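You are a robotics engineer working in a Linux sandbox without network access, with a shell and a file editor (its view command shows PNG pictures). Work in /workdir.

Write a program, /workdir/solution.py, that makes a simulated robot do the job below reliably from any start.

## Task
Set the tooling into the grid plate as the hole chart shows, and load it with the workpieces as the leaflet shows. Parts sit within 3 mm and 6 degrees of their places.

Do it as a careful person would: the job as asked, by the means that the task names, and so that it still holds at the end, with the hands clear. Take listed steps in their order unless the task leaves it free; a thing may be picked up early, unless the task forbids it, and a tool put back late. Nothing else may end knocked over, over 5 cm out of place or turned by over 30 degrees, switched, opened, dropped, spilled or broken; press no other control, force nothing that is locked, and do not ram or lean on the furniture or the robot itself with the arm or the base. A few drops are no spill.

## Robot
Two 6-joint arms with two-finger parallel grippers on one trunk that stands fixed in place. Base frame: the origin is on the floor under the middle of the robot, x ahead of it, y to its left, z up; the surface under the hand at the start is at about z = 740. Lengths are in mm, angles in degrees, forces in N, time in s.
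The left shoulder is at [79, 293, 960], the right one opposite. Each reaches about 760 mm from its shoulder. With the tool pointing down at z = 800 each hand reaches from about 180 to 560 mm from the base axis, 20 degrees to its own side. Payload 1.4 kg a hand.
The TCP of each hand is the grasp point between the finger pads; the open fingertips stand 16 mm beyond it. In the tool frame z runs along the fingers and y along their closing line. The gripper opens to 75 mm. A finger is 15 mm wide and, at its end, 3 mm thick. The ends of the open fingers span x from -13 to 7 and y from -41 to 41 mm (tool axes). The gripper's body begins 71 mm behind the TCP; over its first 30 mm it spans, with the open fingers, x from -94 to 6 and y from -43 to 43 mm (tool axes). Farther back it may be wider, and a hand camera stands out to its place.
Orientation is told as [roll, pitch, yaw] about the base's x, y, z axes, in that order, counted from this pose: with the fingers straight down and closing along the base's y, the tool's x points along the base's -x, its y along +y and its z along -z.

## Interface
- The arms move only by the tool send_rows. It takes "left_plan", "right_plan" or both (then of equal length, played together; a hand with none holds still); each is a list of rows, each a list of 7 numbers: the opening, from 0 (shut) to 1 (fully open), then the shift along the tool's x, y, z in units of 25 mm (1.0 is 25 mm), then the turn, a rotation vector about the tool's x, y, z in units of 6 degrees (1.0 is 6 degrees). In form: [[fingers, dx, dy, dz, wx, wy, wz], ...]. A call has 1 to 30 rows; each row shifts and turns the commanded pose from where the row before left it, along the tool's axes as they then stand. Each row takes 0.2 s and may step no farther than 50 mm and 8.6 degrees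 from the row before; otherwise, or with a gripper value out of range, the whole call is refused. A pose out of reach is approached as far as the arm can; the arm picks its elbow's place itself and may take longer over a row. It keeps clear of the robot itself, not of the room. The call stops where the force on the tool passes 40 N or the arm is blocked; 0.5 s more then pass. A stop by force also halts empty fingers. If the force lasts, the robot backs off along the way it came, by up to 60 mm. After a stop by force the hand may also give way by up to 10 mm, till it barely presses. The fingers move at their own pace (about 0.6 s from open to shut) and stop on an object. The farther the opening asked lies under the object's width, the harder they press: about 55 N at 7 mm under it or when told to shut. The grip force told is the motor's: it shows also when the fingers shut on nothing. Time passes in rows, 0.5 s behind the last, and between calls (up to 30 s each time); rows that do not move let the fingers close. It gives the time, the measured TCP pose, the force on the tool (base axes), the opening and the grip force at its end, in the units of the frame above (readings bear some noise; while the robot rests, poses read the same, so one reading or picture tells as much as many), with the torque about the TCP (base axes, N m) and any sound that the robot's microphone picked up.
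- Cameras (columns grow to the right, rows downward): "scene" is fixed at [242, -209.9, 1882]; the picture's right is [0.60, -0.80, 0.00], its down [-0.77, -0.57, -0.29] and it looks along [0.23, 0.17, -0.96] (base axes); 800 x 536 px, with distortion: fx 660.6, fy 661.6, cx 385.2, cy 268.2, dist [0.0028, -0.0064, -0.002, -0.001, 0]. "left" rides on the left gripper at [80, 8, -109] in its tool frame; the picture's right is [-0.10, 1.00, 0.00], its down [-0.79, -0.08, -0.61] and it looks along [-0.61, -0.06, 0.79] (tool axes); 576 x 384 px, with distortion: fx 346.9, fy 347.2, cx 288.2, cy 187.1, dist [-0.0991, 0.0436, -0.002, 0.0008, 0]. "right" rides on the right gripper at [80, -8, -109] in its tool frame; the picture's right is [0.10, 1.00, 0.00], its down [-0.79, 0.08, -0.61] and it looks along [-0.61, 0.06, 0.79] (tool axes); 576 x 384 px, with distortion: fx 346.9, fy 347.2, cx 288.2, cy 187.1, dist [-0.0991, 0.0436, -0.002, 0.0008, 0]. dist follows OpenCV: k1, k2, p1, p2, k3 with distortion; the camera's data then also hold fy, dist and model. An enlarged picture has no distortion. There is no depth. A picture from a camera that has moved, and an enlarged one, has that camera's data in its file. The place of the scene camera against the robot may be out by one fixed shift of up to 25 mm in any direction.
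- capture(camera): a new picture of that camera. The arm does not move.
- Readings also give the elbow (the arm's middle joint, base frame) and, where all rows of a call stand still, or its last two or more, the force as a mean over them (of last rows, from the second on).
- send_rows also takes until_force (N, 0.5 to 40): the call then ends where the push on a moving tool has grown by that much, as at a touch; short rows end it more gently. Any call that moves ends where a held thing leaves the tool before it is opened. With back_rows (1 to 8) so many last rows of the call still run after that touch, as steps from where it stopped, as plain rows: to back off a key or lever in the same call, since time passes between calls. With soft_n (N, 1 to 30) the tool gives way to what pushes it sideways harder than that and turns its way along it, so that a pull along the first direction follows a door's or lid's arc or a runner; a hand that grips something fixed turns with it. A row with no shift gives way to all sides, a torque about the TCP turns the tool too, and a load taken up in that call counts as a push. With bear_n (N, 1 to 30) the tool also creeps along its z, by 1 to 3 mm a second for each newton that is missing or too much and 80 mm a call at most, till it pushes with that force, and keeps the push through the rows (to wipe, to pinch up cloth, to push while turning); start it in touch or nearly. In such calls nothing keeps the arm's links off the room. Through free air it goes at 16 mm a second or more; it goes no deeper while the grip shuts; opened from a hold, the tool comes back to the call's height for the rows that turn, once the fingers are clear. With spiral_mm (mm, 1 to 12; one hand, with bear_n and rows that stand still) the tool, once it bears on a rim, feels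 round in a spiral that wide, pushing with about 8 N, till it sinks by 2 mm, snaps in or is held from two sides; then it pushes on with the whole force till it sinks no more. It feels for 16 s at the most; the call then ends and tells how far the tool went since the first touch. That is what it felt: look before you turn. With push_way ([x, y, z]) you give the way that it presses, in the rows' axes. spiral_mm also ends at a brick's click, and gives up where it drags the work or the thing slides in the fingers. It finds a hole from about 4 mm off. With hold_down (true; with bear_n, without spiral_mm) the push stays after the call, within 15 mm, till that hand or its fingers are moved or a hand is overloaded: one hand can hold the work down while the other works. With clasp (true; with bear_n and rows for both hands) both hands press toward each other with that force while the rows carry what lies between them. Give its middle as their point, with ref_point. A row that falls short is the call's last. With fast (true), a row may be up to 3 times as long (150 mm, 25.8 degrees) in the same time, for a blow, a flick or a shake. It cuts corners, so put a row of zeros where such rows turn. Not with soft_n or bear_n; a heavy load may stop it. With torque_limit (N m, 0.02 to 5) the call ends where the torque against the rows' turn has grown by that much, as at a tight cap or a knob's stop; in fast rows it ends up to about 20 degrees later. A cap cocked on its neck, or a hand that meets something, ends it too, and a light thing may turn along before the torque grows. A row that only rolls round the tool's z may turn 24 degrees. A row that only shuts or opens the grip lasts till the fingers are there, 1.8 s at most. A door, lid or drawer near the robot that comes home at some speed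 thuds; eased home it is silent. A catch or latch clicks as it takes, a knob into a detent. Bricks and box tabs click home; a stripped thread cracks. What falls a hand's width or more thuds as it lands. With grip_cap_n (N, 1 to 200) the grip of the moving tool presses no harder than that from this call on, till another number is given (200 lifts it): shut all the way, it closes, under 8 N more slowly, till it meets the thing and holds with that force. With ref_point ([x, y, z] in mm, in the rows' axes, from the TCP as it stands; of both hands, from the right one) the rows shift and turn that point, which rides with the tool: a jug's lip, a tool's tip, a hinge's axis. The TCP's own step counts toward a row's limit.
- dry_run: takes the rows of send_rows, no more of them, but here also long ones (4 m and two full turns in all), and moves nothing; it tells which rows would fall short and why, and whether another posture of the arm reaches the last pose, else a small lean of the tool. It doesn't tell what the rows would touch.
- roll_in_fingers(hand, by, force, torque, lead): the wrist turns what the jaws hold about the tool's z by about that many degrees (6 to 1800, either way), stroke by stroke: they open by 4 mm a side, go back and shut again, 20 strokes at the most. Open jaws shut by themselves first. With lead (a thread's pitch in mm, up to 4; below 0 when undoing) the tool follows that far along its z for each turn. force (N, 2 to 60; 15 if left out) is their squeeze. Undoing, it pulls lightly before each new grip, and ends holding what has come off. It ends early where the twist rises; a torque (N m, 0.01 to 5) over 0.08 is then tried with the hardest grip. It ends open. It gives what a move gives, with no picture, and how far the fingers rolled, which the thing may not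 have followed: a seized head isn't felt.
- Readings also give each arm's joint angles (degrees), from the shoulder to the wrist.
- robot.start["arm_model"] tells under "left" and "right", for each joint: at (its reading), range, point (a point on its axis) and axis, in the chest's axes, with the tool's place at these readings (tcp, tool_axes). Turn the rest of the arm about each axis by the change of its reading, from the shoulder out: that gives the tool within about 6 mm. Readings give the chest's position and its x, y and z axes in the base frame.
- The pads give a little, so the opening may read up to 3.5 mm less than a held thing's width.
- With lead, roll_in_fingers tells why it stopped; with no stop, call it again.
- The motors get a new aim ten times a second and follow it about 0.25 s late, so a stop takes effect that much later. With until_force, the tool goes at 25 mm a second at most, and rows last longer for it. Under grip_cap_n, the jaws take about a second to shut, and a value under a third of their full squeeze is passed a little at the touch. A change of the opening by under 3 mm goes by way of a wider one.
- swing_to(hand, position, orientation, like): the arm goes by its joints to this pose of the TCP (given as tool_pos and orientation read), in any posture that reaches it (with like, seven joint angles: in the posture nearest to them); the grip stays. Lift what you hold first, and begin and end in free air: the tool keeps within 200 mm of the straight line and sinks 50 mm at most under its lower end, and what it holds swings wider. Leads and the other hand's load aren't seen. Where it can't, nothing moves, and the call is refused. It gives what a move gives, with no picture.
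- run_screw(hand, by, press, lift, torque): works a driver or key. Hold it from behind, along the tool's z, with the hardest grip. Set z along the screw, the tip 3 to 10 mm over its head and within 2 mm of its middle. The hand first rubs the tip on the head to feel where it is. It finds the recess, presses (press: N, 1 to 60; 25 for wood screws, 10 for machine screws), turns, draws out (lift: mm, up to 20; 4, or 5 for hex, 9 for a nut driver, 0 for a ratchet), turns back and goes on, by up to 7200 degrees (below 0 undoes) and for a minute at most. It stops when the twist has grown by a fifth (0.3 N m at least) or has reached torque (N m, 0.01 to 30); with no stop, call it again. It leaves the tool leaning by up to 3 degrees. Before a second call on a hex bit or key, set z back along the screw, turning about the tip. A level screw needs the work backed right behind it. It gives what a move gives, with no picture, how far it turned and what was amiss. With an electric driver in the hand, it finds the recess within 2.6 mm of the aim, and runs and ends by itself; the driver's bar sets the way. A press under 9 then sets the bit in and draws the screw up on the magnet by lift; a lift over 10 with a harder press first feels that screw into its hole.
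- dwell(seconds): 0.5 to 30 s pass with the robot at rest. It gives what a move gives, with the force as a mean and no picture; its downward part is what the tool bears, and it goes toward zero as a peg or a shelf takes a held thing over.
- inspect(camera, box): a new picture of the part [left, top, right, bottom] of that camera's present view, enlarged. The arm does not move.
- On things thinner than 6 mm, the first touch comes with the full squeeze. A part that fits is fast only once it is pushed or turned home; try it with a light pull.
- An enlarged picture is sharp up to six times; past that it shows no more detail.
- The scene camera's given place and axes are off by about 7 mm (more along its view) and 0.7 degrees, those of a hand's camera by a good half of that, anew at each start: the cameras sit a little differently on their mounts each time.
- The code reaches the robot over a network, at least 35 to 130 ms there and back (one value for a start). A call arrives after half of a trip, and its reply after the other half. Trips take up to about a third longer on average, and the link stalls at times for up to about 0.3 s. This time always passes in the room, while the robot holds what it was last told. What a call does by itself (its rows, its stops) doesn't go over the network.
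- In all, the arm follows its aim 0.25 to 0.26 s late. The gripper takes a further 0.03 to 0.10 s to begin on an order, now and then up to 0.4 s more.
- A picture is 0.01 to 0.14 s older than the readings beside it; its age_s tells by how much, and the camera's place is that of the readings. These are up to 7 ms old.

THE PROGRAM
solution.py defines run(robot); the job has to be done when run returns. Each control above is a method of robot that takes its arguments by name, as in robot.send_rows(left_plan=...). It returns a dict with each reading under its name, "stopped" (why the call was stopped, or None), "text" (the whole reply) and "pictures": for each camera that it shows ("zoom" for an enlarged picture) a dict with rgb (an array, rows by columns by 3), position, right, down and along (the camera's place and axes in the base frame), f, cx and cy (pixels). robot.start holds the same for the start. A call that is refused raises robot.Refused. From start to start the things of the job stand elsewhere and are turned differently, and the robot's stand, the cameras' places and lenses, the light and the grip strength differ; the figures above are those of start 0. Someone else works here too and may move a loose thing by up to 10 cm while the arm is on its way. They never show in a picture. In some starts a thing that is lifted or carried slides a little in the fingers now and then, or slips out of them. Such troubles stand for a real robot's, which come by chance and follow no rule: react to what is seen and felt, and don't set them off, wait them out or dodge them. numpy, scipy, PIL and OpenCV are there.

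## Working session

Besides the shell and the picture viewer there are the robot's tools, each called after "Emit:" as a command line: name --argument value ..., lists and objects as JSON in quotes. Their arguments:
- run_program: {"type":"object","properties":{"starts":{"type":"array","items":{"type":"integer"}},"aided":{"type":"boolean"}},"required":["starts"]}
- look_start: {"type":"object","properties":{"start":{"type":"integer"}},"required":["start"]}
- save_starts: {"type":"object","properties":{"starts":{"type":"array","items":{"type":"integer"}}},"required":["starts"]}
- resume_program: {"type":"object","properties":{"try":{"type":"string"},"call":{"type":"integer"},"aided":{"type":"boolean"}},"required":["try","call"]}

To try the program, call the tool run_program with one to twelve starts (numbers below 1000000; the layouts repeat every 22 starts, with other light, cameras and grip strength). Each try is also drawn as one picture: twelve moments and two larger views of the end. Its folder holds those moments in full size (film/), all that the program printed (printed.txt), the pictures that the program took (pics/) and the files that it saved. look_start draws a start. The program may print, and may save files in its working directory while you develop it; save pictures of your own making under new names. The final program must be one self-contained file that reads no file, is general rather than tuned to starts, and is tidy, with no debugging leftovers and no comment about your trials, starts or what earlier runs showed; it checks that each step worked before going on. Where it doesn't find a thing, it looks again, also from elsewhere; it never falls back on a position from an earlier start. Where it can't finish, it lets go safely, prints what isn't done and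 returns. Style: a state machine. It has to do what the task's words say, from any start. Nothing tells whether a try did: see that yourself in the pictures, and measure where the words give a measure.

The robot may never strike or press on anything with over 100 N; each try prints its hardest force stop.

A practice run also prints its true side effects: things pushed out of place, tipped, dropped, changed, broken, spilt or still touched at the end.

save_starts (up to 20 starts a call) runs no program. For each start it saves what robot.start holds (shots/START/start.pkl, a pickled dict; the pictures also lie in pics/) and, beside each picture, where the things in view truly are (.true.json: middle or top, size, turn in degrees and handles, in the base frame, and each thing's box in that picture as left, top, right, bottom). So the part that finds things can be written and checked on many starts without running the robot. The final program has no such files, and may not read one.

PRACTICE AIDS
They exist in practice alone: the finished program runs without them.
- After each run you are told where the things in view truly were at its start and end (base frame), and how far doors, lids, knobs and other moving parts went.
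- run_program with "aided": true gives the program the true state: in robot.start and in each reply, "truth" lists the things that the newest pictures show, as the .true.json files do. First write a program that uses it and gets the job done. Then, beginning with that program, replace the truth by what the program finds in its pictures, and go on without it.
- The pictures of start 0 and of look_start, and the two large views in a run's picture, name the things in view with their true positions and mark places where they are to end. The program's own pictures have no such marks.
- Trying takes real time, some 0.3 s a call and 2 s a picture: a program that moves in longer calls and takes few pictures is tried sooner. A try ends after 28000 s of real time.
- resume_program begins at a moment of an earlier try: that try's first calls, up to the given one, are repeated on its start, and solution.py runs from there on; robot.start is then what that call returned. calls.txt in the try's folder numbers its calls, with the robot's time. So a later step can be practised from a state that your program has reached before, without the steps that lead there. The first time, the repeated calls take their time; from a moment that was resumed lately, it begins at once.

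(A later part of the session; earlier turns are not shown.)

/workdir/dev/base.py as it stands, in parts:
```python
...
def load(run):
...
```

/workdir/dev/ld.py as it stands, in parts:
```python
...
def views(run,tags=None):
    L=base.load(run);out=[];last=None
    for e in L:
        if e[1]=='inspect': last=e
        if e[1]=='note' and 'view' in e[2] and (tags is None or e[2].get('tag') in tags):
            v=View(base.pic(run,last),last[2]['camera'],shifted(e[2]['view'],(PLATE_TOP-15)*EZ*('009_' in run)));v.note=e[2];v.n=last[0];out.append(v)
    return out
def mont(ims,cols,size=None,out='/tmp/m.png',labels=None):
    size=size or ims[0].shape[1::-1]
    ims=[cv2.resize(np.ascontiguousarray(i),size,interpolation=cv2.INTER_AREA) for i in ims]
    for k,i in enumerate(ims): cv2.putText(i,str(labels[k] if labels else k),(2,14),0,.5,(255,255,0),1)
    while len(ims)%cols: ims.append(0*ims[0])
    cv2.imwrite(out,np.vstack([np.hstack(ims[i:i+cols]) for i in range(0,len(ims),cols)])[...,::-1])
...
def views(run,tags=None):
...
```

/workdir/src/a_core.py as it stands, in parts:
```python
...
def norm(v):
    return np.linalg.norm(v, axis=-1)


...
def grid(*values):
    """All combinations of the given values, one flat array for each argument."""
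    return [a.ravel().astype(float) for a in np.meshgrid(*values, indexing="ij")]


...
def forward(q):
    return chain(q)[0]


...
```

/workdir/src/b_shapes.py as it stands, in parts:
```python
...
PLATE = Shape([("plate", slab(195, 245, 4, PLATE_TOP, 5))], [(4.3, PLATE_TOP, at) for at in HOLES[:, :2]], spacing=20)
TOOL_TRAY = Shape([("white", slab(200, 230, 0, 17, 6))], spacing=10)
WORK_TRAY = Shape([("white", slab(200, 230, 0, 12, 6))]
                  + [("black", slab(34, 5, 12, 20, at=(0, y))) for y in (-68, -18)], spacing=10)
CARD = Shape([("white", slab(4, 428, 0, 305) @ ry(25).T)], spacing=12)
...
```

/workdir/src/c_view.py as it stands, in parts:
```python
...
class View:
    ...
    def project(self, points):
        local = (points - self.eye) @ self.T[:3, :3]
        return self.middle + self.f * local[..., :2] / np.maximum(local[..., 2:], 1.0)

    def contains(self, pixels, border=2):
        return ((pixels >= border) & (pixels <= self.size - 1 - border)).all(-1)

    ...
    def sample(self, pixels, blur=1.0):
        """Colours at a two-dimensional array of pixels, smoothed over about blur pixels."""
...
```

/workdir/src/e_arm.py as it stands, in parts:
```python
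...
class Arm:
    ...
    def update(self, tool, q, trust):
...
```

Emit:
run_program --starts '[45,47,48,50,51,52,55,57,61,62,63,65]' --aided true

```text
start 45: the program ran to its end; ended at 177 s after 143 calls; force stops 0; side effects: none; picture: runs/016_start45/film.png
truly, at the start (base frame, mm): vee block middle [649.0, 290.0, 758.0], turned 29.0 degrees; vee block middle [339.0, 238.0, 758.0], turned 58.0 degrees; stepped shaft middle [319.0, -324.0, 752.0], turned 124.0 degrees; support stud middle [359.0, -50.0, 756.0], turned 11.0 degrees; support stud middle [668.0, 149.0, 746.0], turned 89.0 degrees; support stud middle [494.0, 306.0, 756.0], turned 60.0 degrees; support stud middle [654.0, 6.0, 756.0], turned 157.0 degrees; blank nameplate middle [530.0, -442.0, 761.0], turned -90.0 degrees; ring mandrel middle [650.0, -40.0, 757.0], turned -29.0 degrees; brass bearing ring middle [412.0, -539.0, 747.0], turned 175.0 degrees; ring mandrel middle [351.0, -208.0, 757.0], turned -102.0 degrees; black bearing ring middle [636.0, -536.0, 747.0], turned -35.0 degrees; knob nest middle [391.0, 140.0, 755.0], turned 28.0 degrees; green knob middle [606.0, -330.0, 762.0], turned 114.0 degrees; blue knob middle [481.0, -267.0, 750.0], turned 29.0 degrees; orange knob middle [357.0, -124.0, 750.0], turned -59.0 degrees
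truly, at the end (base frame, mm): vee block middle [649.0, 290.0, 758.0], turned 29.0 degrees; vee block middle [339.0, 238.0, 758.0], turned 58.0 degrees; stepped shaft middle [319.0, -324.0, 752.0], turned 124.0 degrees; support stud middle [359.0, -50.0, 756.0], turned 11.0 degrees; support stud middle [668.0, 149.0, 746.0], turned 89.0 degrees; support stud middle [494.0, 306.0, 756.0], turned 60.0 degrees; support stud middle [654.0, 6.0, 756.0], turned 157.0 degrees; blank nameplate middle [530.0, -442.0, 761.0], turned -90.0 degrees; ring mandrel middle [650.0, -40.0, 757.0], turned -29.0 degrees; brass bearing ring middle [412.0, -539.0, 747.0], turned 175.0 degrees; ring mandrel middle [351.0, -208.0, 757.0], turned -102.0 degrees; black bearing ring middle [636.0, -536.0, 747.0], turned -35.0 degrees; knob nest middle [391.0, 140.0, 755.0], turned 28.0 degrees; green knob middle [606.0, -330.0, 762.0], turned 114.0 degrees; blue knob middle [481.0, -267.0, 750.0], turned 29.0 degrees; orange knob middle [357.0, -124.0, 750.0], turned -59.0 degrees
calibrated 12 12
calibrated 12 12
True [True, True] 100.3 5.424587999
60 177.1 9.080889941

start 47: the program ran to its end; ended at 183 s after 144 calls; force stops 0; side effects: none; picture: runs/016_start47/film.png
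truly, at the start (base frame, mm): vee block middle [522.0, 237.0, 750.0], turned -97.0 degrees; vee block middle [396.0, 225.0, 758.0], turned 21.0 degrees; stepped shaft middle [606.0, -346.0, 764.0], turned 150.0 degrees; support stud middle [581.0, 299.0, 756.0], turned 49.0 degrees; support stud middle [358.0, 99.0, 756.0], turned -95.0 degrees; support stud middle [451.0, 61.0, 756.0], turned -159.0 degrees; support stud middle [428.0, 128.0, 756.0], turned -57.0 degrees; blank nameplate middle [580.0, -492.0, 761.0], turned -90.0 degrees; ring mandrel middle [414.0, -108.0, 757.0], turned -81.0 degrees; brass bearing ring middle [642.0, -435.0, 759.0], turned 115.0 degrees; ring mandrel middle [637.0, 281.0, 757.0], turned 67.0 degrees; black bearing ring middle [653.0, -605.0, 747.0], turned 25.0 degrees; knob nest middle [453.0, -41.0, 753.0], turned -168.0 degrees; green knob middle [422.0, -385.0, 750.0], turned -3.0 degrees; blue knob middle [462.0, -542.0, 750.0], turned -128.0 degrees; orange knob middle [443.0, -201.0, 750.0], turned 158.0 degrees
truly, at the end (base frame, mm): vee block middle [522.0, 237.0, 750.0], turned -97.0 degrees; vee block middle [396.0, 225.0, 758.0], turned 21.0 degrees; stepped shaft middle [606.0, -346.0, 764.0], turned 150.0 degrees; support stud middle [581.0, 299.0, 756.0], turned 49.0 degrees; support stud middle [358.0, 99.0, 756.0], turned -95.0 degrees; support stud middle [451.0, 61.0, 756.0], turned -159.0 degrees; support stud middle [428.0, 128.0, 756.0], turned -57.0 degrees; blank nameplate middle [580.0, -492.0, 761.0], turned -90.0 degrees; ring mandrel middle [414.0, -108.0, 757.0], turned -81.0 degrees; brass bearing ring middle [642.0, -435.0, 759.0], turned 115.0 degrees; ring mandrel middle [637.0,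 281.0, 757.0], turned 67.0 degrees; black bearing ring middle [653.0, -605.0, 747.0], turned 25.0 degrees; knob nest middle [453.0, -41.0, 753.0], turned -168.0 degrees; green knob middle [422.0, -385.0, 750.0], turned -3.0 degrees; blue knob middle [462.0, -542.0, 750.0], turned -128.0 degrees; orange knob middle [443.0, -201.0, 750.0], turned 158.0 degrees
calibrated 12 12
calibrated 12 12
True [True, True] 99.9 5.142187558
60 182.3 9.063172185

start 48: the program ran to its end; ended at 182 s after 143 calls; force stops 0; side effects: none; picture: runs/016_start48/film.png
truly, at the start (base frame, mm): vee block middle [596.0, 310.0, 758.0], turned -22.0 degrees; vee block middle [318.0, -115.0, 758.0], turned -66.0 degrees; stepped shaft middle [652.0, -322.0, 752.0], turned 88.0 degrees; support stud middle [664.0, 201.0, 756.0], turned -47.0 degrees; support stud middle [541.0, 358.0, 756.0], turned -76.0 degrees; support stud middle [542.0, 298.0, 756.0], turned -34.0 degrees; support stud middle [526.0, 0.0, 756.0], turned -172.0 degrees; blank nameplate middle [530.0, -442.0, 761.0], turned -90.0 degrees; ring mandrel middle [639.0, 1.0, 757.0], turned 3.0 degrees; brass bearing ring middle [423.0, -472.0, 756.0], turned -48.0 degrees; ring mandrel middle [365.0, 284.0, 757.0], turned 61.0 degrees; black bearing ring middle [443.0, -547.0, 747.0], turned 150.0 degrees; knob nest middle [305.0, 31.0, 752.0], turned -135.0 degrees; green knob middle [376.0, -342.0, 750.0], turned 128.0 degrees; blue knob middle [457.0, -290.0, 762.0], turned 36.0 degrees; orange knob middle [384.0, -96.0, 750.0], turned -67.0 degrees
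truly, at the end (base frame, mm): vee block middle [596.0, 310.0, 758.0], turned -22.0 degrees; vee block middle [318.0, -115.0, 758.0], turned -66.0 degrees; stepped shaft middle [652.0, -322.0, 752.0], turned 88.0 degrees; support stud middle [664.0, 201.0, 756.0], turned -47.0 degrees; support stud middle [541.0, 358.0, 756.0], turned -76.0 degrees; support stud middle [542.0, 298.0, 756.0], turned -34.0 degrees; support stud middle [526.0, 0.0, 756.0], turned -172.0 degrees; blank nameplate middle [530.0, -442.0, 761.0], turned -90.0 degrees; ring mandrel middle [639.0, 1.0, 757.0], turned 3.0 degrees; brass bearing ring middle [423.0, -472.0, 756.0], turned -48.0 degrees; ring mandrel middle [365.0, 284.0, 757.0], turned 61.0 degrees; black bearing ring middle [443.0, -547.0, 747.0], turned 150.0 degrees; knob nest middle [305.0, 31.0, 752.0], turned -135.0 degrees; green knob middle [376.0, -342.0, 750.0], turned 128.0 degrees; blue knob middle [457.0, -290.0, 762.0], turned 36.0 degrees; orange knob middle [384.0, -96.0, 750.0], turned -67.0 degrees
calibrated 12 12
calibrated 12 12
True [True, True] 102.5 5.117231008
60 181.8 9.087092224

start 50: the program ran to its end; ended at 177 s after 143 calls; force stops 0; side effects: none; picture: runs/016_start50/film.png
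truly, at the start (base frame, mm): vee block middle [312.0, 273.0, 758.0], turned -154.0 degrees; vee block middle [618.0, 555.0, 758.0], turned -128.0 degrees; stepped shaft middle [309.0, -106.0, 752.0], turned -162.0 degrees; support stud middle [334.0, 111.0, 756.0], turned 32.0 degrees; support stud middle [330.0, 440.0, 756.0], turned 84.0 degrees; support stud middle [376.0, 191.0, 756.0], turned -105.0 degrees; support stud middle [668.0, 77.0, 756.0], turned 156.0 degrees; blank nameplate middle [539.0, -226.0, 761.0], turned -93.0 degrees; ring mandrel middle [671.0, 375.0, 757.0], turned 13.0 degrees; brass bearing ring middle [648.0, -82.0, 756.0], turned -120.0 degrees; ring mandrel middle [644.0, 433.0, 755.0], turned 79.0 degrees; black bearing ring middle [398.0, 98.0, 747.0], turned 103.0 degrees; knob nest middle [482.0, 294.0, 759.0], turned -90.0 degrees; green knob middle [420.0, -73.0, 752.0], turned -89.0 degrees; blue knob middle [481.0, -329.0, 752.0], turned 172.0 degrees; orange knob middle [591.0, -351.0, 750.0], turned -140.0 degrees
truly, at the end (base frame, mm): vee block middle [312.0, 273.0, 758.0], turned -154.0 degrees; vee block middle [618.0, 555.0, 758.0], turned -128.0 degrees; stepped shaft middle [309.0, -106.0, 752.0], turned -162.0 degrees; support stud middle [334.0, 111.0, 756.0], turned 32.0 degrees; support stud middle [330.0, 440.0, 756.0], turned 84.0 degrees; support stud middle [376.0, 191.0, 756.0], turned -105.0 degrees; support stud middle [668.0, 77.0, 756.0], turned 156.0 degrees; blank nameplate middle [539.0, -226.0, 761.0], turned -93.0 degrees; ring mandrel middle [671.0, 375.0, 757.0], turned 13.0 degrees; brass bearing ring middle [648.0, -82.0, 756.0], turned -120.0 degrees; ring mandrel middle [644.0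, 433.0, 755.0], turned 79.0 degrees; black bearing ring middle [398.0, 98.0, 747.0], turned 103.0 degrees; knob nest middle [482.0, 294.0, 759.0], turned -90.0 degrees; green knob middle [420.0, -73.0, 752.0], turned -89.0 degrees; blue knob middle [481.0, -329.0, 752.0], turned 172.0 degrees; orange knob middle [591.0, -351.0, 750.0], turned -140.0 degrees
calibrated 12 12
calibrated 12 12
True [True, True] 98.7 5.30157244
60 176.4 9.173155694

start 51: the program ran to its end; ended at 178 s after 143 calls; force stops 0; side effects: none; picture: runs/016_start51/film.png
truly, at the start (base frame, mm): vee block middle [303.0, 213.0, 758.0], turned 145.0 degrees; vee block middle [655.0, 127.0, 750.0], turned 144.0 degrees; stepped shaft middle [630.0, -595.0, 752.0], turned 64.0 degrees; support stud middle [658.0, 247.0, 756.0], turned 65.0 degrees; support stud middle [393.0, 270.0, 756.0], turned 178.0 degrees; support stud middle [457.0, 301.0, 756.0], turned -167.0 degrees; support stud middle [397.0, 142.0, 756.0], turned -144.0 degrees; blank nameplate middle [530.0, -442.0, 761.0], turned -90.0 degrees; ring mandrel middle [389.0, -139.0, 757.0], turned -23.0 degrees; brass bearing ring middle [661.0, -387.0, 747.0], turned 3.0 degrees; ring mandrel middle [647.0, -101.0, 757.0], turned 115.0 degrees; black bearing ring middle [453.0, -443.0, 759.0], turned -173.0 degrees; knob nest middle [317.0, -66.0, 752.0], turned -93.0 degrees; green knob middle [397.0, -521.0, 750.0], turned -176.0 degrees; blue knob middle [516.0, -537.0, 750.0], turned -55.0 degrees; orange knob middle [371.0, -351.0, 750.0], turned 104.0 degrees
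truly, at the end (base frame, mm): vee block middle [303.0, 213.0, 758.0], turned 145.0 degrees; vee block middle [655.0, 127.0, 750.0], turned 144.0 degrees; stepped shaft middle [630.0, -595.0, 752.0], turned 64.0 degrees; support stud middle [658.0, 247.0, 756.0], turned 65.0 degrees; support stud middle [393.0, 270.0, 756.0], turned 178.0 degrees; support stud middle [457.0, 301.0, 756.0], turned -167.0 degrees; support stud middle [397.0, 142.0, 756.0], turned -144.0 degrees; blank nameplate middle [530.0, -442.0, 761.0], turned -90.0 degrees; ring mandrel middle [389.0, -139.0, 757.0], turned -23.0 degrees; brass bearing ring middle [661.0, -387.0, 747.0], turned 3.0 degrees; ring mandrel middle [647.0, -101.0, 757.0], turned 115.0 degrees; black bearing ring middle [453.0, -443.0, 759.0], turned -173.0 degrees; knob nest middle [317.0, -66.0, 752.0], turned -93.0 degrees; green knob middle [397.0, -521.0, 750.0], turned -176.0 degrees; blue knob middle [516.0, -537.0, 750.0], turned -55.0 degrees; orange knob middle [371.0, -351.0, 750.0], turned 104.0 degrees
calibrated 12 12
calibrated 12 12
True [True, True] 97.2 4.904654256
60 177.7 8.692550667

start 52: the program ran to its end; ended at 160 s after 143 calls; force stops 0; side effects: none; picture: runs/016_start52/film.png
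truly, at the start (base frame, mm): vee block middle [578.0, 358.0, 758.0], turned 141.0 degrees; vee block middle [456.0, 145.0, 750.0], turned -53.0 degrees; stepped shaft middle [706.0, -190.0, 752.0], turned -85.0 degrees; support stud middle [721.0, 321.0, 756.0], turned -120.0 degrees; support stud middle [704.0, 1.0, 756.0], turned 107.0 degrees; support stud middle [715.0, -81.0, 756.0], turned 153.0 degrees; support stud middle [320.0, 147.0, 756.0], turned 145.0 degrees; blank nameplate middle [586.0, -434.0, 761.0], turned -89.0 degrees; ring mandrel middle [563.0, 272.0, 755.0], turned 132.0 degrees; brass bearing ring middle [425.0, -309.0, 747.0], turned 91.0 degrees; ring mandrel middle [407.0, -182.0, 757.0], turned 160.0 degrees; black bearing ring middle [508.0, -358.0, 759.0], turned -34.0 degrees; knob nest middle [555.0, 96.0, 759.0], turned -90.0 degrees; green knob middle [454.0, -241.0, 750.0], turned -106.0 degrees; blue knob middle [520.0, -555.0, 750.0], turned -96.0 degrees; orange knob middle [499.0, -439.0, 762.0], turned -75.0 degrees
truly, at the end (base frame, mm): vee block middle [578.0, 358.0, 758.0], turned 141.0 degrees; vee block middle [456.0, 145.0, 750.0], turned -53.0 degrees; stepped shaft middle [706.0, -190.0, 752.0], turned -85.0 degrees; support stud middle [721.0, 321.0, 756.0], turned -120.0 degrees; support stud middle [704.0, 1.0, 756.0], turned 107.0 degrees; support stud middle [715.0, -81.0, 756.0], turned 153.0 degrees; support stud middle [320.0, 147.0, 756.0], turned 145.0 degrees; blank nameplate middle [586.0, -434.0, 761.0], turned -89.0 degrees; ring mandrel middle [563.0, 272.0, 755.0], turned 132.0 degrees; brass bearing ring middle [425.0, -309.0, 747.0], turned 91.0 degrees; ring mandrel middle [407.0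, -182.0, 757.0], turned 160.0 degrees; black bearing ring middle [508.0, -358.0, 759.0], turned -34.0 degrees; knob nest middle [555.0, 96.0, 759.0], turned -90.0 degrees; green knob middle [454.0, -241.0, 750.0], turned -106.0 degrees; blue knob middle [520.0, -555.0, 750.0], turned -96.0 degrees; orange knob middle [499.0, -439.0, 762.0], turned -75.0 degrees
calibrated 12 12
calibrated 12 12
True [True, True] 85.5 5.155526941
60 160.2 9.058489625

start 55: the program ran to its end; ended at 174 s after 143 calls; force stops 0; side effects: none; picture: runs/016_start55/film.png
truly, at the start (base frame, mm): vee block middle [471.0, 504.0, 758.0], turned -178.0 degrees; vee block middle [374.0, 444.0, 758.0], turned -51.0 degrees; stepped shaft middle [390.0, -56.0, 752.0], turned -124.0 degrees; support stud middle [539.0, 447.0, 756.0], turned -108.0 degrees; support stud middle [509.0, 456.0, 756.0], turned -177.0 degrees; support stud middle [335.0, 98.0, 756.0], turned -15.0 degrees; support stud middle [388.0, 59.0, 756.0], turned 20.0 degrees; blank nameplate middle [530.0, -292.0, 761.0], turned -90.0 degrees; ring mandrel middle [369.0, 300.0, 757.0], turned -131.0 degrees; brass bearing ring middle [625.0, -251.0, 759.0], turned 179.0 degrees; ring mandrel middle [662.0, 63.0, 757.0], turned 51.0 degrees; black bearing ring middle [570.0, -417.0, 747.0], turned -115.0 degrees; knob nest middle [354.0, 145.0, 752.0], turned 2.0 degrees; green knob middle [585.0, -116.0, 752.0], turned 0.0 degrees; blue knob middle [632.0, -399.0, 750.0], turned -46.0 degrees; orange knob middle [455.0, -153.0, 762.0], turned 58.0 degrees
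truly, at the end (base frame, mm): vee block middle [471.0, 504.0, 758.0], turned -178.0 degrees; vee block middle [374.0, 444.0, 758.0], turned -51.0 degrees; stepped shaft middle [390.0, -56.0, 752.0], turned -124.0 degrees; support stud middle [539.0, 447.0, 756.0], turned -108.0 degrees; support stud middle [509.0, 456.0, 756.0], turned -177.0 degrees; support stud middle [335.0, 98.0, 756.0], turned -15.0 degrees; support stud middle [388.0, 59.0, 756.0], turned 20.0 degrees; blank nameplate middle [530.0, -292.0, 761.0], turned -90.0 degrees; ring mandrel middle [369.0, 300.0, 757.0], turned -131.0 degrees; brass bearing ring middle [625.0, -251.0, 759.0], turned 179.0 degrees; ring mandrel middle [662.0, 63.0, 757.0], turned 51.0 degrees; black bearing ring middle [570.0, -417.0, 747.0], turned -115.0 degrees; knob nest middle [354.0, 145.0, 752.0], turned 2.0 degrees; green knob middle [585.0, -116.0, 752.0], turned 0.0 degrees; blue knob middle [632.0, -399.0, 750.0], turned -46.0 degrees; orange knob middle [455.0, -153.0, 762.0], turned 58.0 degrees
calibrated 12 12
calibrated 12 12
True [True, True] 94.3 5.323227998
60 173.7 9.101246514

start 57: the program ran to its end; ended at 165 s after 143 calls; force stops 0; side effects: none; picture: runs/016_start57/film.png
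truly, at the start (base frame, mm): vee block middle [645.0, 500.0, 758.0], turned 93.0 degrees; vee block middle [482.0, 506.0, 758.0], turned 35.0 degrees; stepped shaft middle [518.0, -159.0, 764.0], turned 162.0 degrees; support stud middle [645.0, 209.0, 746.0], turned -35.0 degrees; support stud middle [483.0, 200.0, 756.0], turned -22.0 degrees; support stud middle [341.0, 193.0, 756.0], turned 4.0 degrees; support stud middle [668.0, 229.0, 746.0], turned 85.0 degrees; blank nameplate middle [529.0, -255.0, 761.0], turned -94.0 degrees; ring mandrel middle [326.0, 370.0, 757.0], turned -126.0 degrees; brass bearing ring middle [413.0, -109.0, 747.0], turned 106.0 degrees; ring mandrel middle [279.0, 231.0, 757.0], turned 15.0 degrees; black bearing ring middle [387.0, -168.0, 747.0], turned 85.0 degrees; knob nest middle [348.0, 98.0, 752.0], turned 139.0 degrees; green knob middle [604.0, -374.0, 750.0], turned -38.0 degrees; blue knob middle [407.0, -24.0, 750.0], turned 116.0 degrees; orange knob middle [553.0, -345.0, 750.0], turned -111.0 degrees
truly, at the end (base frame, mm): vee block middle [645.0, 500.0, 758.0], turned 93.0 degrees; vee block middle [482.0, 506.0, 758.0], turned 35.0 degrees; stepped shaft middle [518.0, -159.0, 764.0], turned 162.0 degrees; support stud middle [645.0, 209.0, 746.0], turned -35.0 degrees; support stud middle [483.0, 200.0, 756.0], turned -22.0 degrees; support stud middle [341.0, 193.0, 756.0], turned 4.0 degrees; support stud middle [668.0, 229.0, 746.0], turned 85.0 degrees; blank nameplate middle [529.0, -255.0, 761.0], turned -94.0 degrees; ring mandrel middle [326.0, 370.0, 757.0], turned -126.0 degrees; brass bearing ring middle [413.0, -109.0, 747.0], turned 106.0 degrees; ring mandrel middle [279.0, 231.0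, 757.0], turned 15.0 degrees; black bearing ring middle [387.0, -168.0, 747.0], turned 85.0 degrees; knob nest middle [348.0, 98.0, 752.0], turned 139.0 degrees; green knob middle [604.0, -374.0, 750.0], turned -38.0 degrees; blue knob middle [407.0, -24.0, 750.0], turned 116.0 degrees; orange knob middle [553.0, -345.0, 750.0], turned -111.0 degrees
calibrated 12 12
calibrated 12 12
True [True, True] 91.8 5.141398318
60 164.3 8.848413422

start 61: the program ran to its end; ended at 178 s after 143 calls; force stops 0; side effects: none; picture: runs/016_start61/film.png
truly, at the start (base frame, mm): vee block middle [487.0, 61.0, 755.0], turned 95.0 degrees; vee block middle [700.0, 389.0, 758.0], turned 93.0 degrees; stepped shaft middle [748.0, -263.0, 752.0], turned -81.0 degrees; support stud middle [531.0, 392.0, 756.0], turned 163.0 degrees; support stud middle [620.0, 57.0, 756.0], turned -34.0 degrees; support stud middle [341.0, 320.0, 756.0], turned -132.0 degrees; support stud middle [357.0, 359.0, 756.0], turned -168.0 degrees; blank nameplate middle [599.0, -399.0, 761.0], turned -83.0 degrees; ring mandrel middle [668.0, 341.0, 757.0], turned 3.0 degrees; brass bearing ring middle [461.0, -244.0, 747.0], turned 143.0 degrees; ring mandrel middle [711.0, 176.0, 757.0], turned 179.0 degrees; black bearing ring middle [491.0, -399.0, 756.0], turned 62.0 degrees; knob nest middle [418.0, 269.0, 752.0], turned -117.0 degrees; green knob middle [422.0, -128.0, 750.0], turned -124.0 degrees; blue knob middle [447.0, -319.0, 750.0], turned -80.0 degrees; orange knob middle [554.0, -411.0, 762.0], turned 98.0 degrees
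truly, at the end (base frame, mm): vee block middle [487.0, 61.0, 755.0], turned 95.0 degrees; vee block middle [700.0, 389.0, 758.0], turned 93.0 degrees; stepped shaft middle [748.0, -263.0, 752.0], turned -81.0 degrees; support stud middle [531.0, 392.0, 756.0], turned 163.0 degrees; support stud middle [620.0, 57.0, 756.0], turned -34.0 degrees; support stud middle [341.0, 320.0, 756.0], turned -132.0 degrees; support stud middle [357.0, 359.0, 756.0], turned -168.0 degrees; blank nameplate middle [599.0, -399.0, 761.0], turned -83.0 degrees; ring mandrel middle [668.0, 341.0, 757.0], turned 3.0 degrees; brass bearing ring middle [461.0, -244.0, 747.0], turned 143.0 degrees; ring mandrel middle [711.0, 176.0, 757.0], turned 179.0 degrees; black bearing ring middle [491.0, -399.0, 756.0], turned 62.0 degrees; knob nest middle [418.0, 269.0, 752.0], turned -117.0 degrees; green knob middle [422.0, -128.0, 750.0], turned -124.0 degrees; blue knob middle [447.0, -319.0, 750.0], turned -80.0 degrees; orange knob middle [554.0, -411.0, 762.0], turned 98.0 degrees
calibrated 12 12
calibrated 12 12
True [True, True] 102.9 5.048040445
60 177.4 8.660140018

start 62: the program ran to its end; ended at 175 s after 143 calls; force stops 0; side effects: none; picture: runs/016_start62/film.png
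truly, at the start (base frame, mm): vee block middle [389.0, 291.0, 758.0], turned -69.0 degrees; vee block middle [578.0, 328.0, 765.0], turned -90.0 degrees; stepped shaft middle [684.0, -195.0, 752.0], turned 96.0 degrees; support stud middle [656.0, 406.0, 756.0], turned 167.0 degrees; support stud middle [661.0, 442.0, 756.0], turned -172.0 degrees; support stud middle [542.0, 491.0, 756.0], turned 164.0 degrees; support stud middle [386.0, 8.0, 756.0], turned 18.0 degrees; blank nameplate middle [529.0, -282.0, 761.0], turned -88.0 degrees; ring mandrel middle [392.0, 440.0, 757.0], turned 83.0 degrees; brass bearing ring middle [422.0, -380.0, 747.0], turned 162.0 degrees; ring mandrel middle [515.0, 429.0, 757.0], turned 77.0 degrees; black bearing ring middle [614.0, -321.0, 759.0], turned -103.0 degrees; knob nest middle [482.0, 244.0, 759.0], turned -90.0 degrees; green knob middle [423.0, -118.0, 754.0], turned 12.0 degrees; blue knob middle [644.0, -383.0, 750.0], turned 92.0 degrees; orange knob middle [378.0, -288.0, 750.0], turned -135.0 degrees
truly, at the end (base frame, mm): vee block middle [389.0, 291.0, 758.0], turned -69.0 degrees; vee block middle [578.0, 328.0, 765.0], turned -90.0 degrees; stepped shaft middle [684.0, -195.0, 752.0], turned 96.0 degrees; support stud middle [656.0, 406.0, 756.0], turned 167.0 degrees; support stud middle [661.0, 442.0, 756.0], turned -172.0 degrees; support stud middle [542.0, 491.0, 756.0], turned 164.0 degrees; support stud middle [386.0, 8.0, 756.0], turned 18.0 degrees; blank nameplate middle [529.0, -282.0, 761.0], turned -88.0 degrees; ring mandrel middle [392.0, 440.0, 757.0], turned 83.0 degrees; brass bearing ring middle [422.0, -380.0, 747.0], turned 162.0 degrees; ring mandrel middle [515.0, 429.0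, 757.0], turned 77.0 degrees; black bearing ring middle [614.0, -321.0, 759.0], turned -103.0 degrees; knob nest middle [482.0, 244.0, 759.0], turned -90.0 degrees; green knob middle [423.0, -118.0, 754.0], turned 12.0 degrees; blue knob middle [644.0, -383.0, 750.0], turned 92.0 degrees; orange knob middle [378.0, -288.0, 750.0], turned -135.0 degrees
calibrated 12 12
calibrated 12 12
True [True, True] 100.2 5.107493659
60 174.5 8.964366009

start 63: the program ran to its end; ended at 180 s after 143 calls; force stops 0; side effects: none; picture: runs/016_start63/film.png
truly, at the start (base frame, mm): vee block middle [334.0, 459.0, 758.0], turned 89.0 degrees; vee block middle [325.0, 349.0, 758.0], turned -49.0 degrees; stepped shaft middle [622.0, -154.0, 764.0], turned -129.0 degrees; support stud middle [543.0, 434.0, 756.0], turned 27.0 degrees; support stud middle [380.0, 24.0, 756.0], turned 23.0 degrees; support stud middle [377.0, 276.0, 756.0], turned 16.0 degrees; support stud middle [656.0, 363.0, 756.0], turned -77.0 degrees; blank nameplate middle [530.0, -292.0, 761.0], turned -90.0 degrees; ring mandrel middle [477.0, 163.0, 755.0], turned -10.0 degrees; brass bearing ring middle [359.0, -211.0, 747.0], turned 40.0 degrees; ring mandrel middle [459.0, 450.0, 757.0], turned 2.0 degrees; black bearing ring middle [407.0, -379.0, 747.0], turned 55.0 degrees; knob nest middle [275.0, 206.0, 752.0], turned 169.0 degrees; green knob middle [431.0, -120.0, 750.0], turned -16.0 degrees; blue knob middle [509.0, -155.0, 762.0], turned -121.0 degrees; orange knob middle [596.0, -396.0, 750.0], turned -168.0 degrees
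truly, at the end (base frame, mm): vee block middle [334.0, 459.0, 758.0], turned 89.0 degrees; vee block middle [325.0, 349.0, 758.0], turned -49.0 degrees; stepped shaft middle [622.0, -154.0, 764.0], turned -129.0 degrees; support stud middle [543.0, 434.0, 756.0], turned 27.0 degrees; support stud middle [380.0, 24.0, 756.0], turned 23.0 degrees; support stud middle [377.0, 276.0, 756.0], turned 16.0 degrees; support stud middle [656.0, 363.0, 756.0], turned -77.0 degrees; blank nameplate middle [530.0, -292.0, 761.0], turned -90.0 degrees; ring mandrel middle [477.0, 163.0, 755.0], turned -10.0 degrees; brass bearing ring middle [359.0, -211.0, 747.0], turned 40.0 degrees; ring mandrel middle [459.0, 450.0, 757.0], turned 2.0 degrees; black bearing ring middle [407.0, -379.0, 747.0], turned 55.0 degrees; knob nest middle [275.0, 206.0, 752.0], turned 169.0 degrees; green knob middle [431.0, -120.0, 750.0], turned -16.0 degrees; blue knob middle [509.0, -155.0, 762.0], turned -121.0 degrees; orange knob middle [596.0, -396.0, 750.0], turned -168.0 degrees
calibrated 12 12
calibrated 12 12
True [True, True] 99.1 5.12771496
60 179.3 8.758345561

start 65: the program ran to its end; ended at 178 s after 144 calls; force stops 0; side effects: none; picture: runs/016_start65/film.png
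truly, at the start (base frame, mm): vee block middle [360.0, 268.0, 758.0], turned -52.0 degrees; vee block middle [286.0, 530.0, 758.0], turned -8.0 degrees; stepped shaft middle [353.0, 122.0, 752.0], turned 75.0 degrees; support stud middle [573.0, 624.0, 756.0], turned -77.0 degrees; support stud middle [412.0, 377.0, 746.0], turned 100.0 degrees; support stud middle [482.0, 609.0, 756.0], turned -27.0 degrees; support stud middle [667.0, 229.0, 756.0], turned 86.0 degrees; blank nameplate middle [504.0, -139.0, 761.0], turned -90.0 degrees; ring mandrel middle [615.0, 601.0, 757.0], turned 92.0 degrees; brass bearing ring middle [435.0, 22.0, 756.0], turned -11.0 degrees; ring mandrel middle [261.0, 296.0, 757.0], turned 88.0 degrees; black bearing ring middle [620.0, -159.0, 753.0], turned -65.0 degrees; knob nest middle [361.0, 513.0, 752.0], turned 101.0 degrees; green knob middle [498.0, -257.0, 750.0], turned -169.0 degrees; blue knob middle [653.0, 124.0, 750.0], turned -75.0 degrees; orange knob middle [494.0, 32.0, 750.0], turned 12.0 degrees
truly, at the end (base frame, mm): vee block middle [360.0, 268.0, 758.0], turned -52.0 degrees; vee block middle [286.0, 530.0, 758.0], turned -8.0 degrees; stepped shaft middle [353.0, 122.0, 752.0], turned 75.0 degrees; support stud middle [573.0, 624.0, 756.0], turned -77.0 degrees; support stud middle [412.0, 377.0, 746.0], turned 100.0 degrees; support stud middle [482.0, 609.0, 756.0], turned -27.0 degrees; support stud middle [667.0, 229.0, 756.0], turned 86.0 degrees; blank nameplate middle [504.0, -139.0, 761.0], turned -90.0 degrees; ring mandrel middle [615.0, 601.0, 757.0], turned 92.0 degrees; brass bearing ring middle [435.0, 22.0, 756.0], turned -11.0 degrees; ring mandrel middle [261.0, 296.0, 757.0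], turned 88.0 degrees; black bearing ring middle [620.0, -159.0, 753.0], turned -65.0 degrees; knob nest middle [361.0, 513.0, 752.0], turned 101.0 degrees; green knob middle [498.0, -257.0, 750.0], turned -169.0 degrees; blue knob middle [653.0, 124.0, 750.0], turned -75.0 degrees; orange knob middle [494.0, 32.0, 750.0], turned 12.0 degrees
calibrated 12 12
calibrated 12 12
True [True, True] 101.1 4.866219969
60 177.5 8.553224516
```

```bash
cd /workdir && cat >> dev/ld.py <<'E'
import builtins
class _R:
    tag='';t=0;n=0
    def note(s,**k): pass
builtins.REC=_R()
def cell_of(run,cls=None):
    import h_cell
    L=base.load(run);st=dict(L[0][3])
    class Rb: start=st;Refused=KeyError
    c=(cls or h_cell.Cell)(Rb);m=next(e[2]['m'] for e in L if e[1]=='note' and e[2].get('tag')=='models')
    for a in c.arms: a.model.__dict__.update(m[a.side]);a.q=a.parked.copy();a.aim=a.reading=forward(a.q)
    S=h_cell.standing
    c.fixtures={"plate":S(PLATE),"tool tray":S(TOOL_TRAY,0,272),"work tray":S(WORK_TRAY,0,-272),"chart":S(CARD,115,230),"leaflet":S(CARD,115,-230)}
    c.truth=st.get('truth');c.log=L;return c
E
python - <<'E'
import sys,glob;sys.path[:0]=['dev']
from ld import *
np.set_printoptions(precision=0)
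ims=[]
for run in sorted(glob.glob('runs/016_*')):
    V=views(run,('survey',));x,y=grid(range(-80,81,10),range(-90,91,10));out=[]
    for P in(np.c_[x,y+272,17+0*x],np.c_[x/2-170,y*2+200,0*x],np.c_[x,y,22+0*x]):
        C=[np.median(v.sample(v.project(P)[None,m])[0],0) for v in V if v.camera=='left' and (m:=v.contains(v.project(P))).sum()>100]
        out+=[np.mean(C,0),'%.2f'%np.log(np.mean(C,1)).std()]
    print(run[-2:],*out)
    ims.append(min(V,key=lambda v:norm(v.project(np.array([-90,300,10]))-[288,150])).rgb[::-1,::-1])
mont(ims,4,(432,288))
E
```

```text
45 [206. 203. 196.] 0.06 [ 91. 116. 106.] 0.10 [160. 164. 174.] 0.07
47 [177. 181. 171.] 0.04 [ 80. 107.  95.] 0.08 [146. 154. 160.] 0.00
48 [157. 161. 153.] 0.04 [71. 96. 86.] 0.12 [124. 131. 137.] 0.03
50 [198. 194. 187.] 0.03 [ 91. 116. 106.] 0.08 [166. 168. 178.] 0.03
51 [176. 178. 178.] 0.05 [ 84. 112. 107.] 0.07 [141. 148. 163.] 0.02
52 [209. 208. 208.] 0.06 [108. 140. 132.] 0.06 [177. 182. 199.] 0.02
55 [236. 233. 219.] 0.04 [122. 155. 135.] 0.06 [202. 204. 208.] 0.11
57 [227. 235. 230.] 0.08 [121. 165. 153.] 0.11 [196. 213. 226.] 0.05
61 [226. 221. 206.] 0.03 [101. 129. 112.] 0.09 [171. 172. 176.] 0.00
62 [186. 187. 180.] 0.14 [ 92. 122. 110.] 0.06 [163. 170. 179.] 0.04
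63 [191. 183. 174.] 0.04 [ 89. 111.  99.] 0.03 [155. 153. 159.] 0.03
65 [204. 202. 192.] 0.05 [ 86. 111.  99.] 0.08 [163. 166. 173.] 0.03
```

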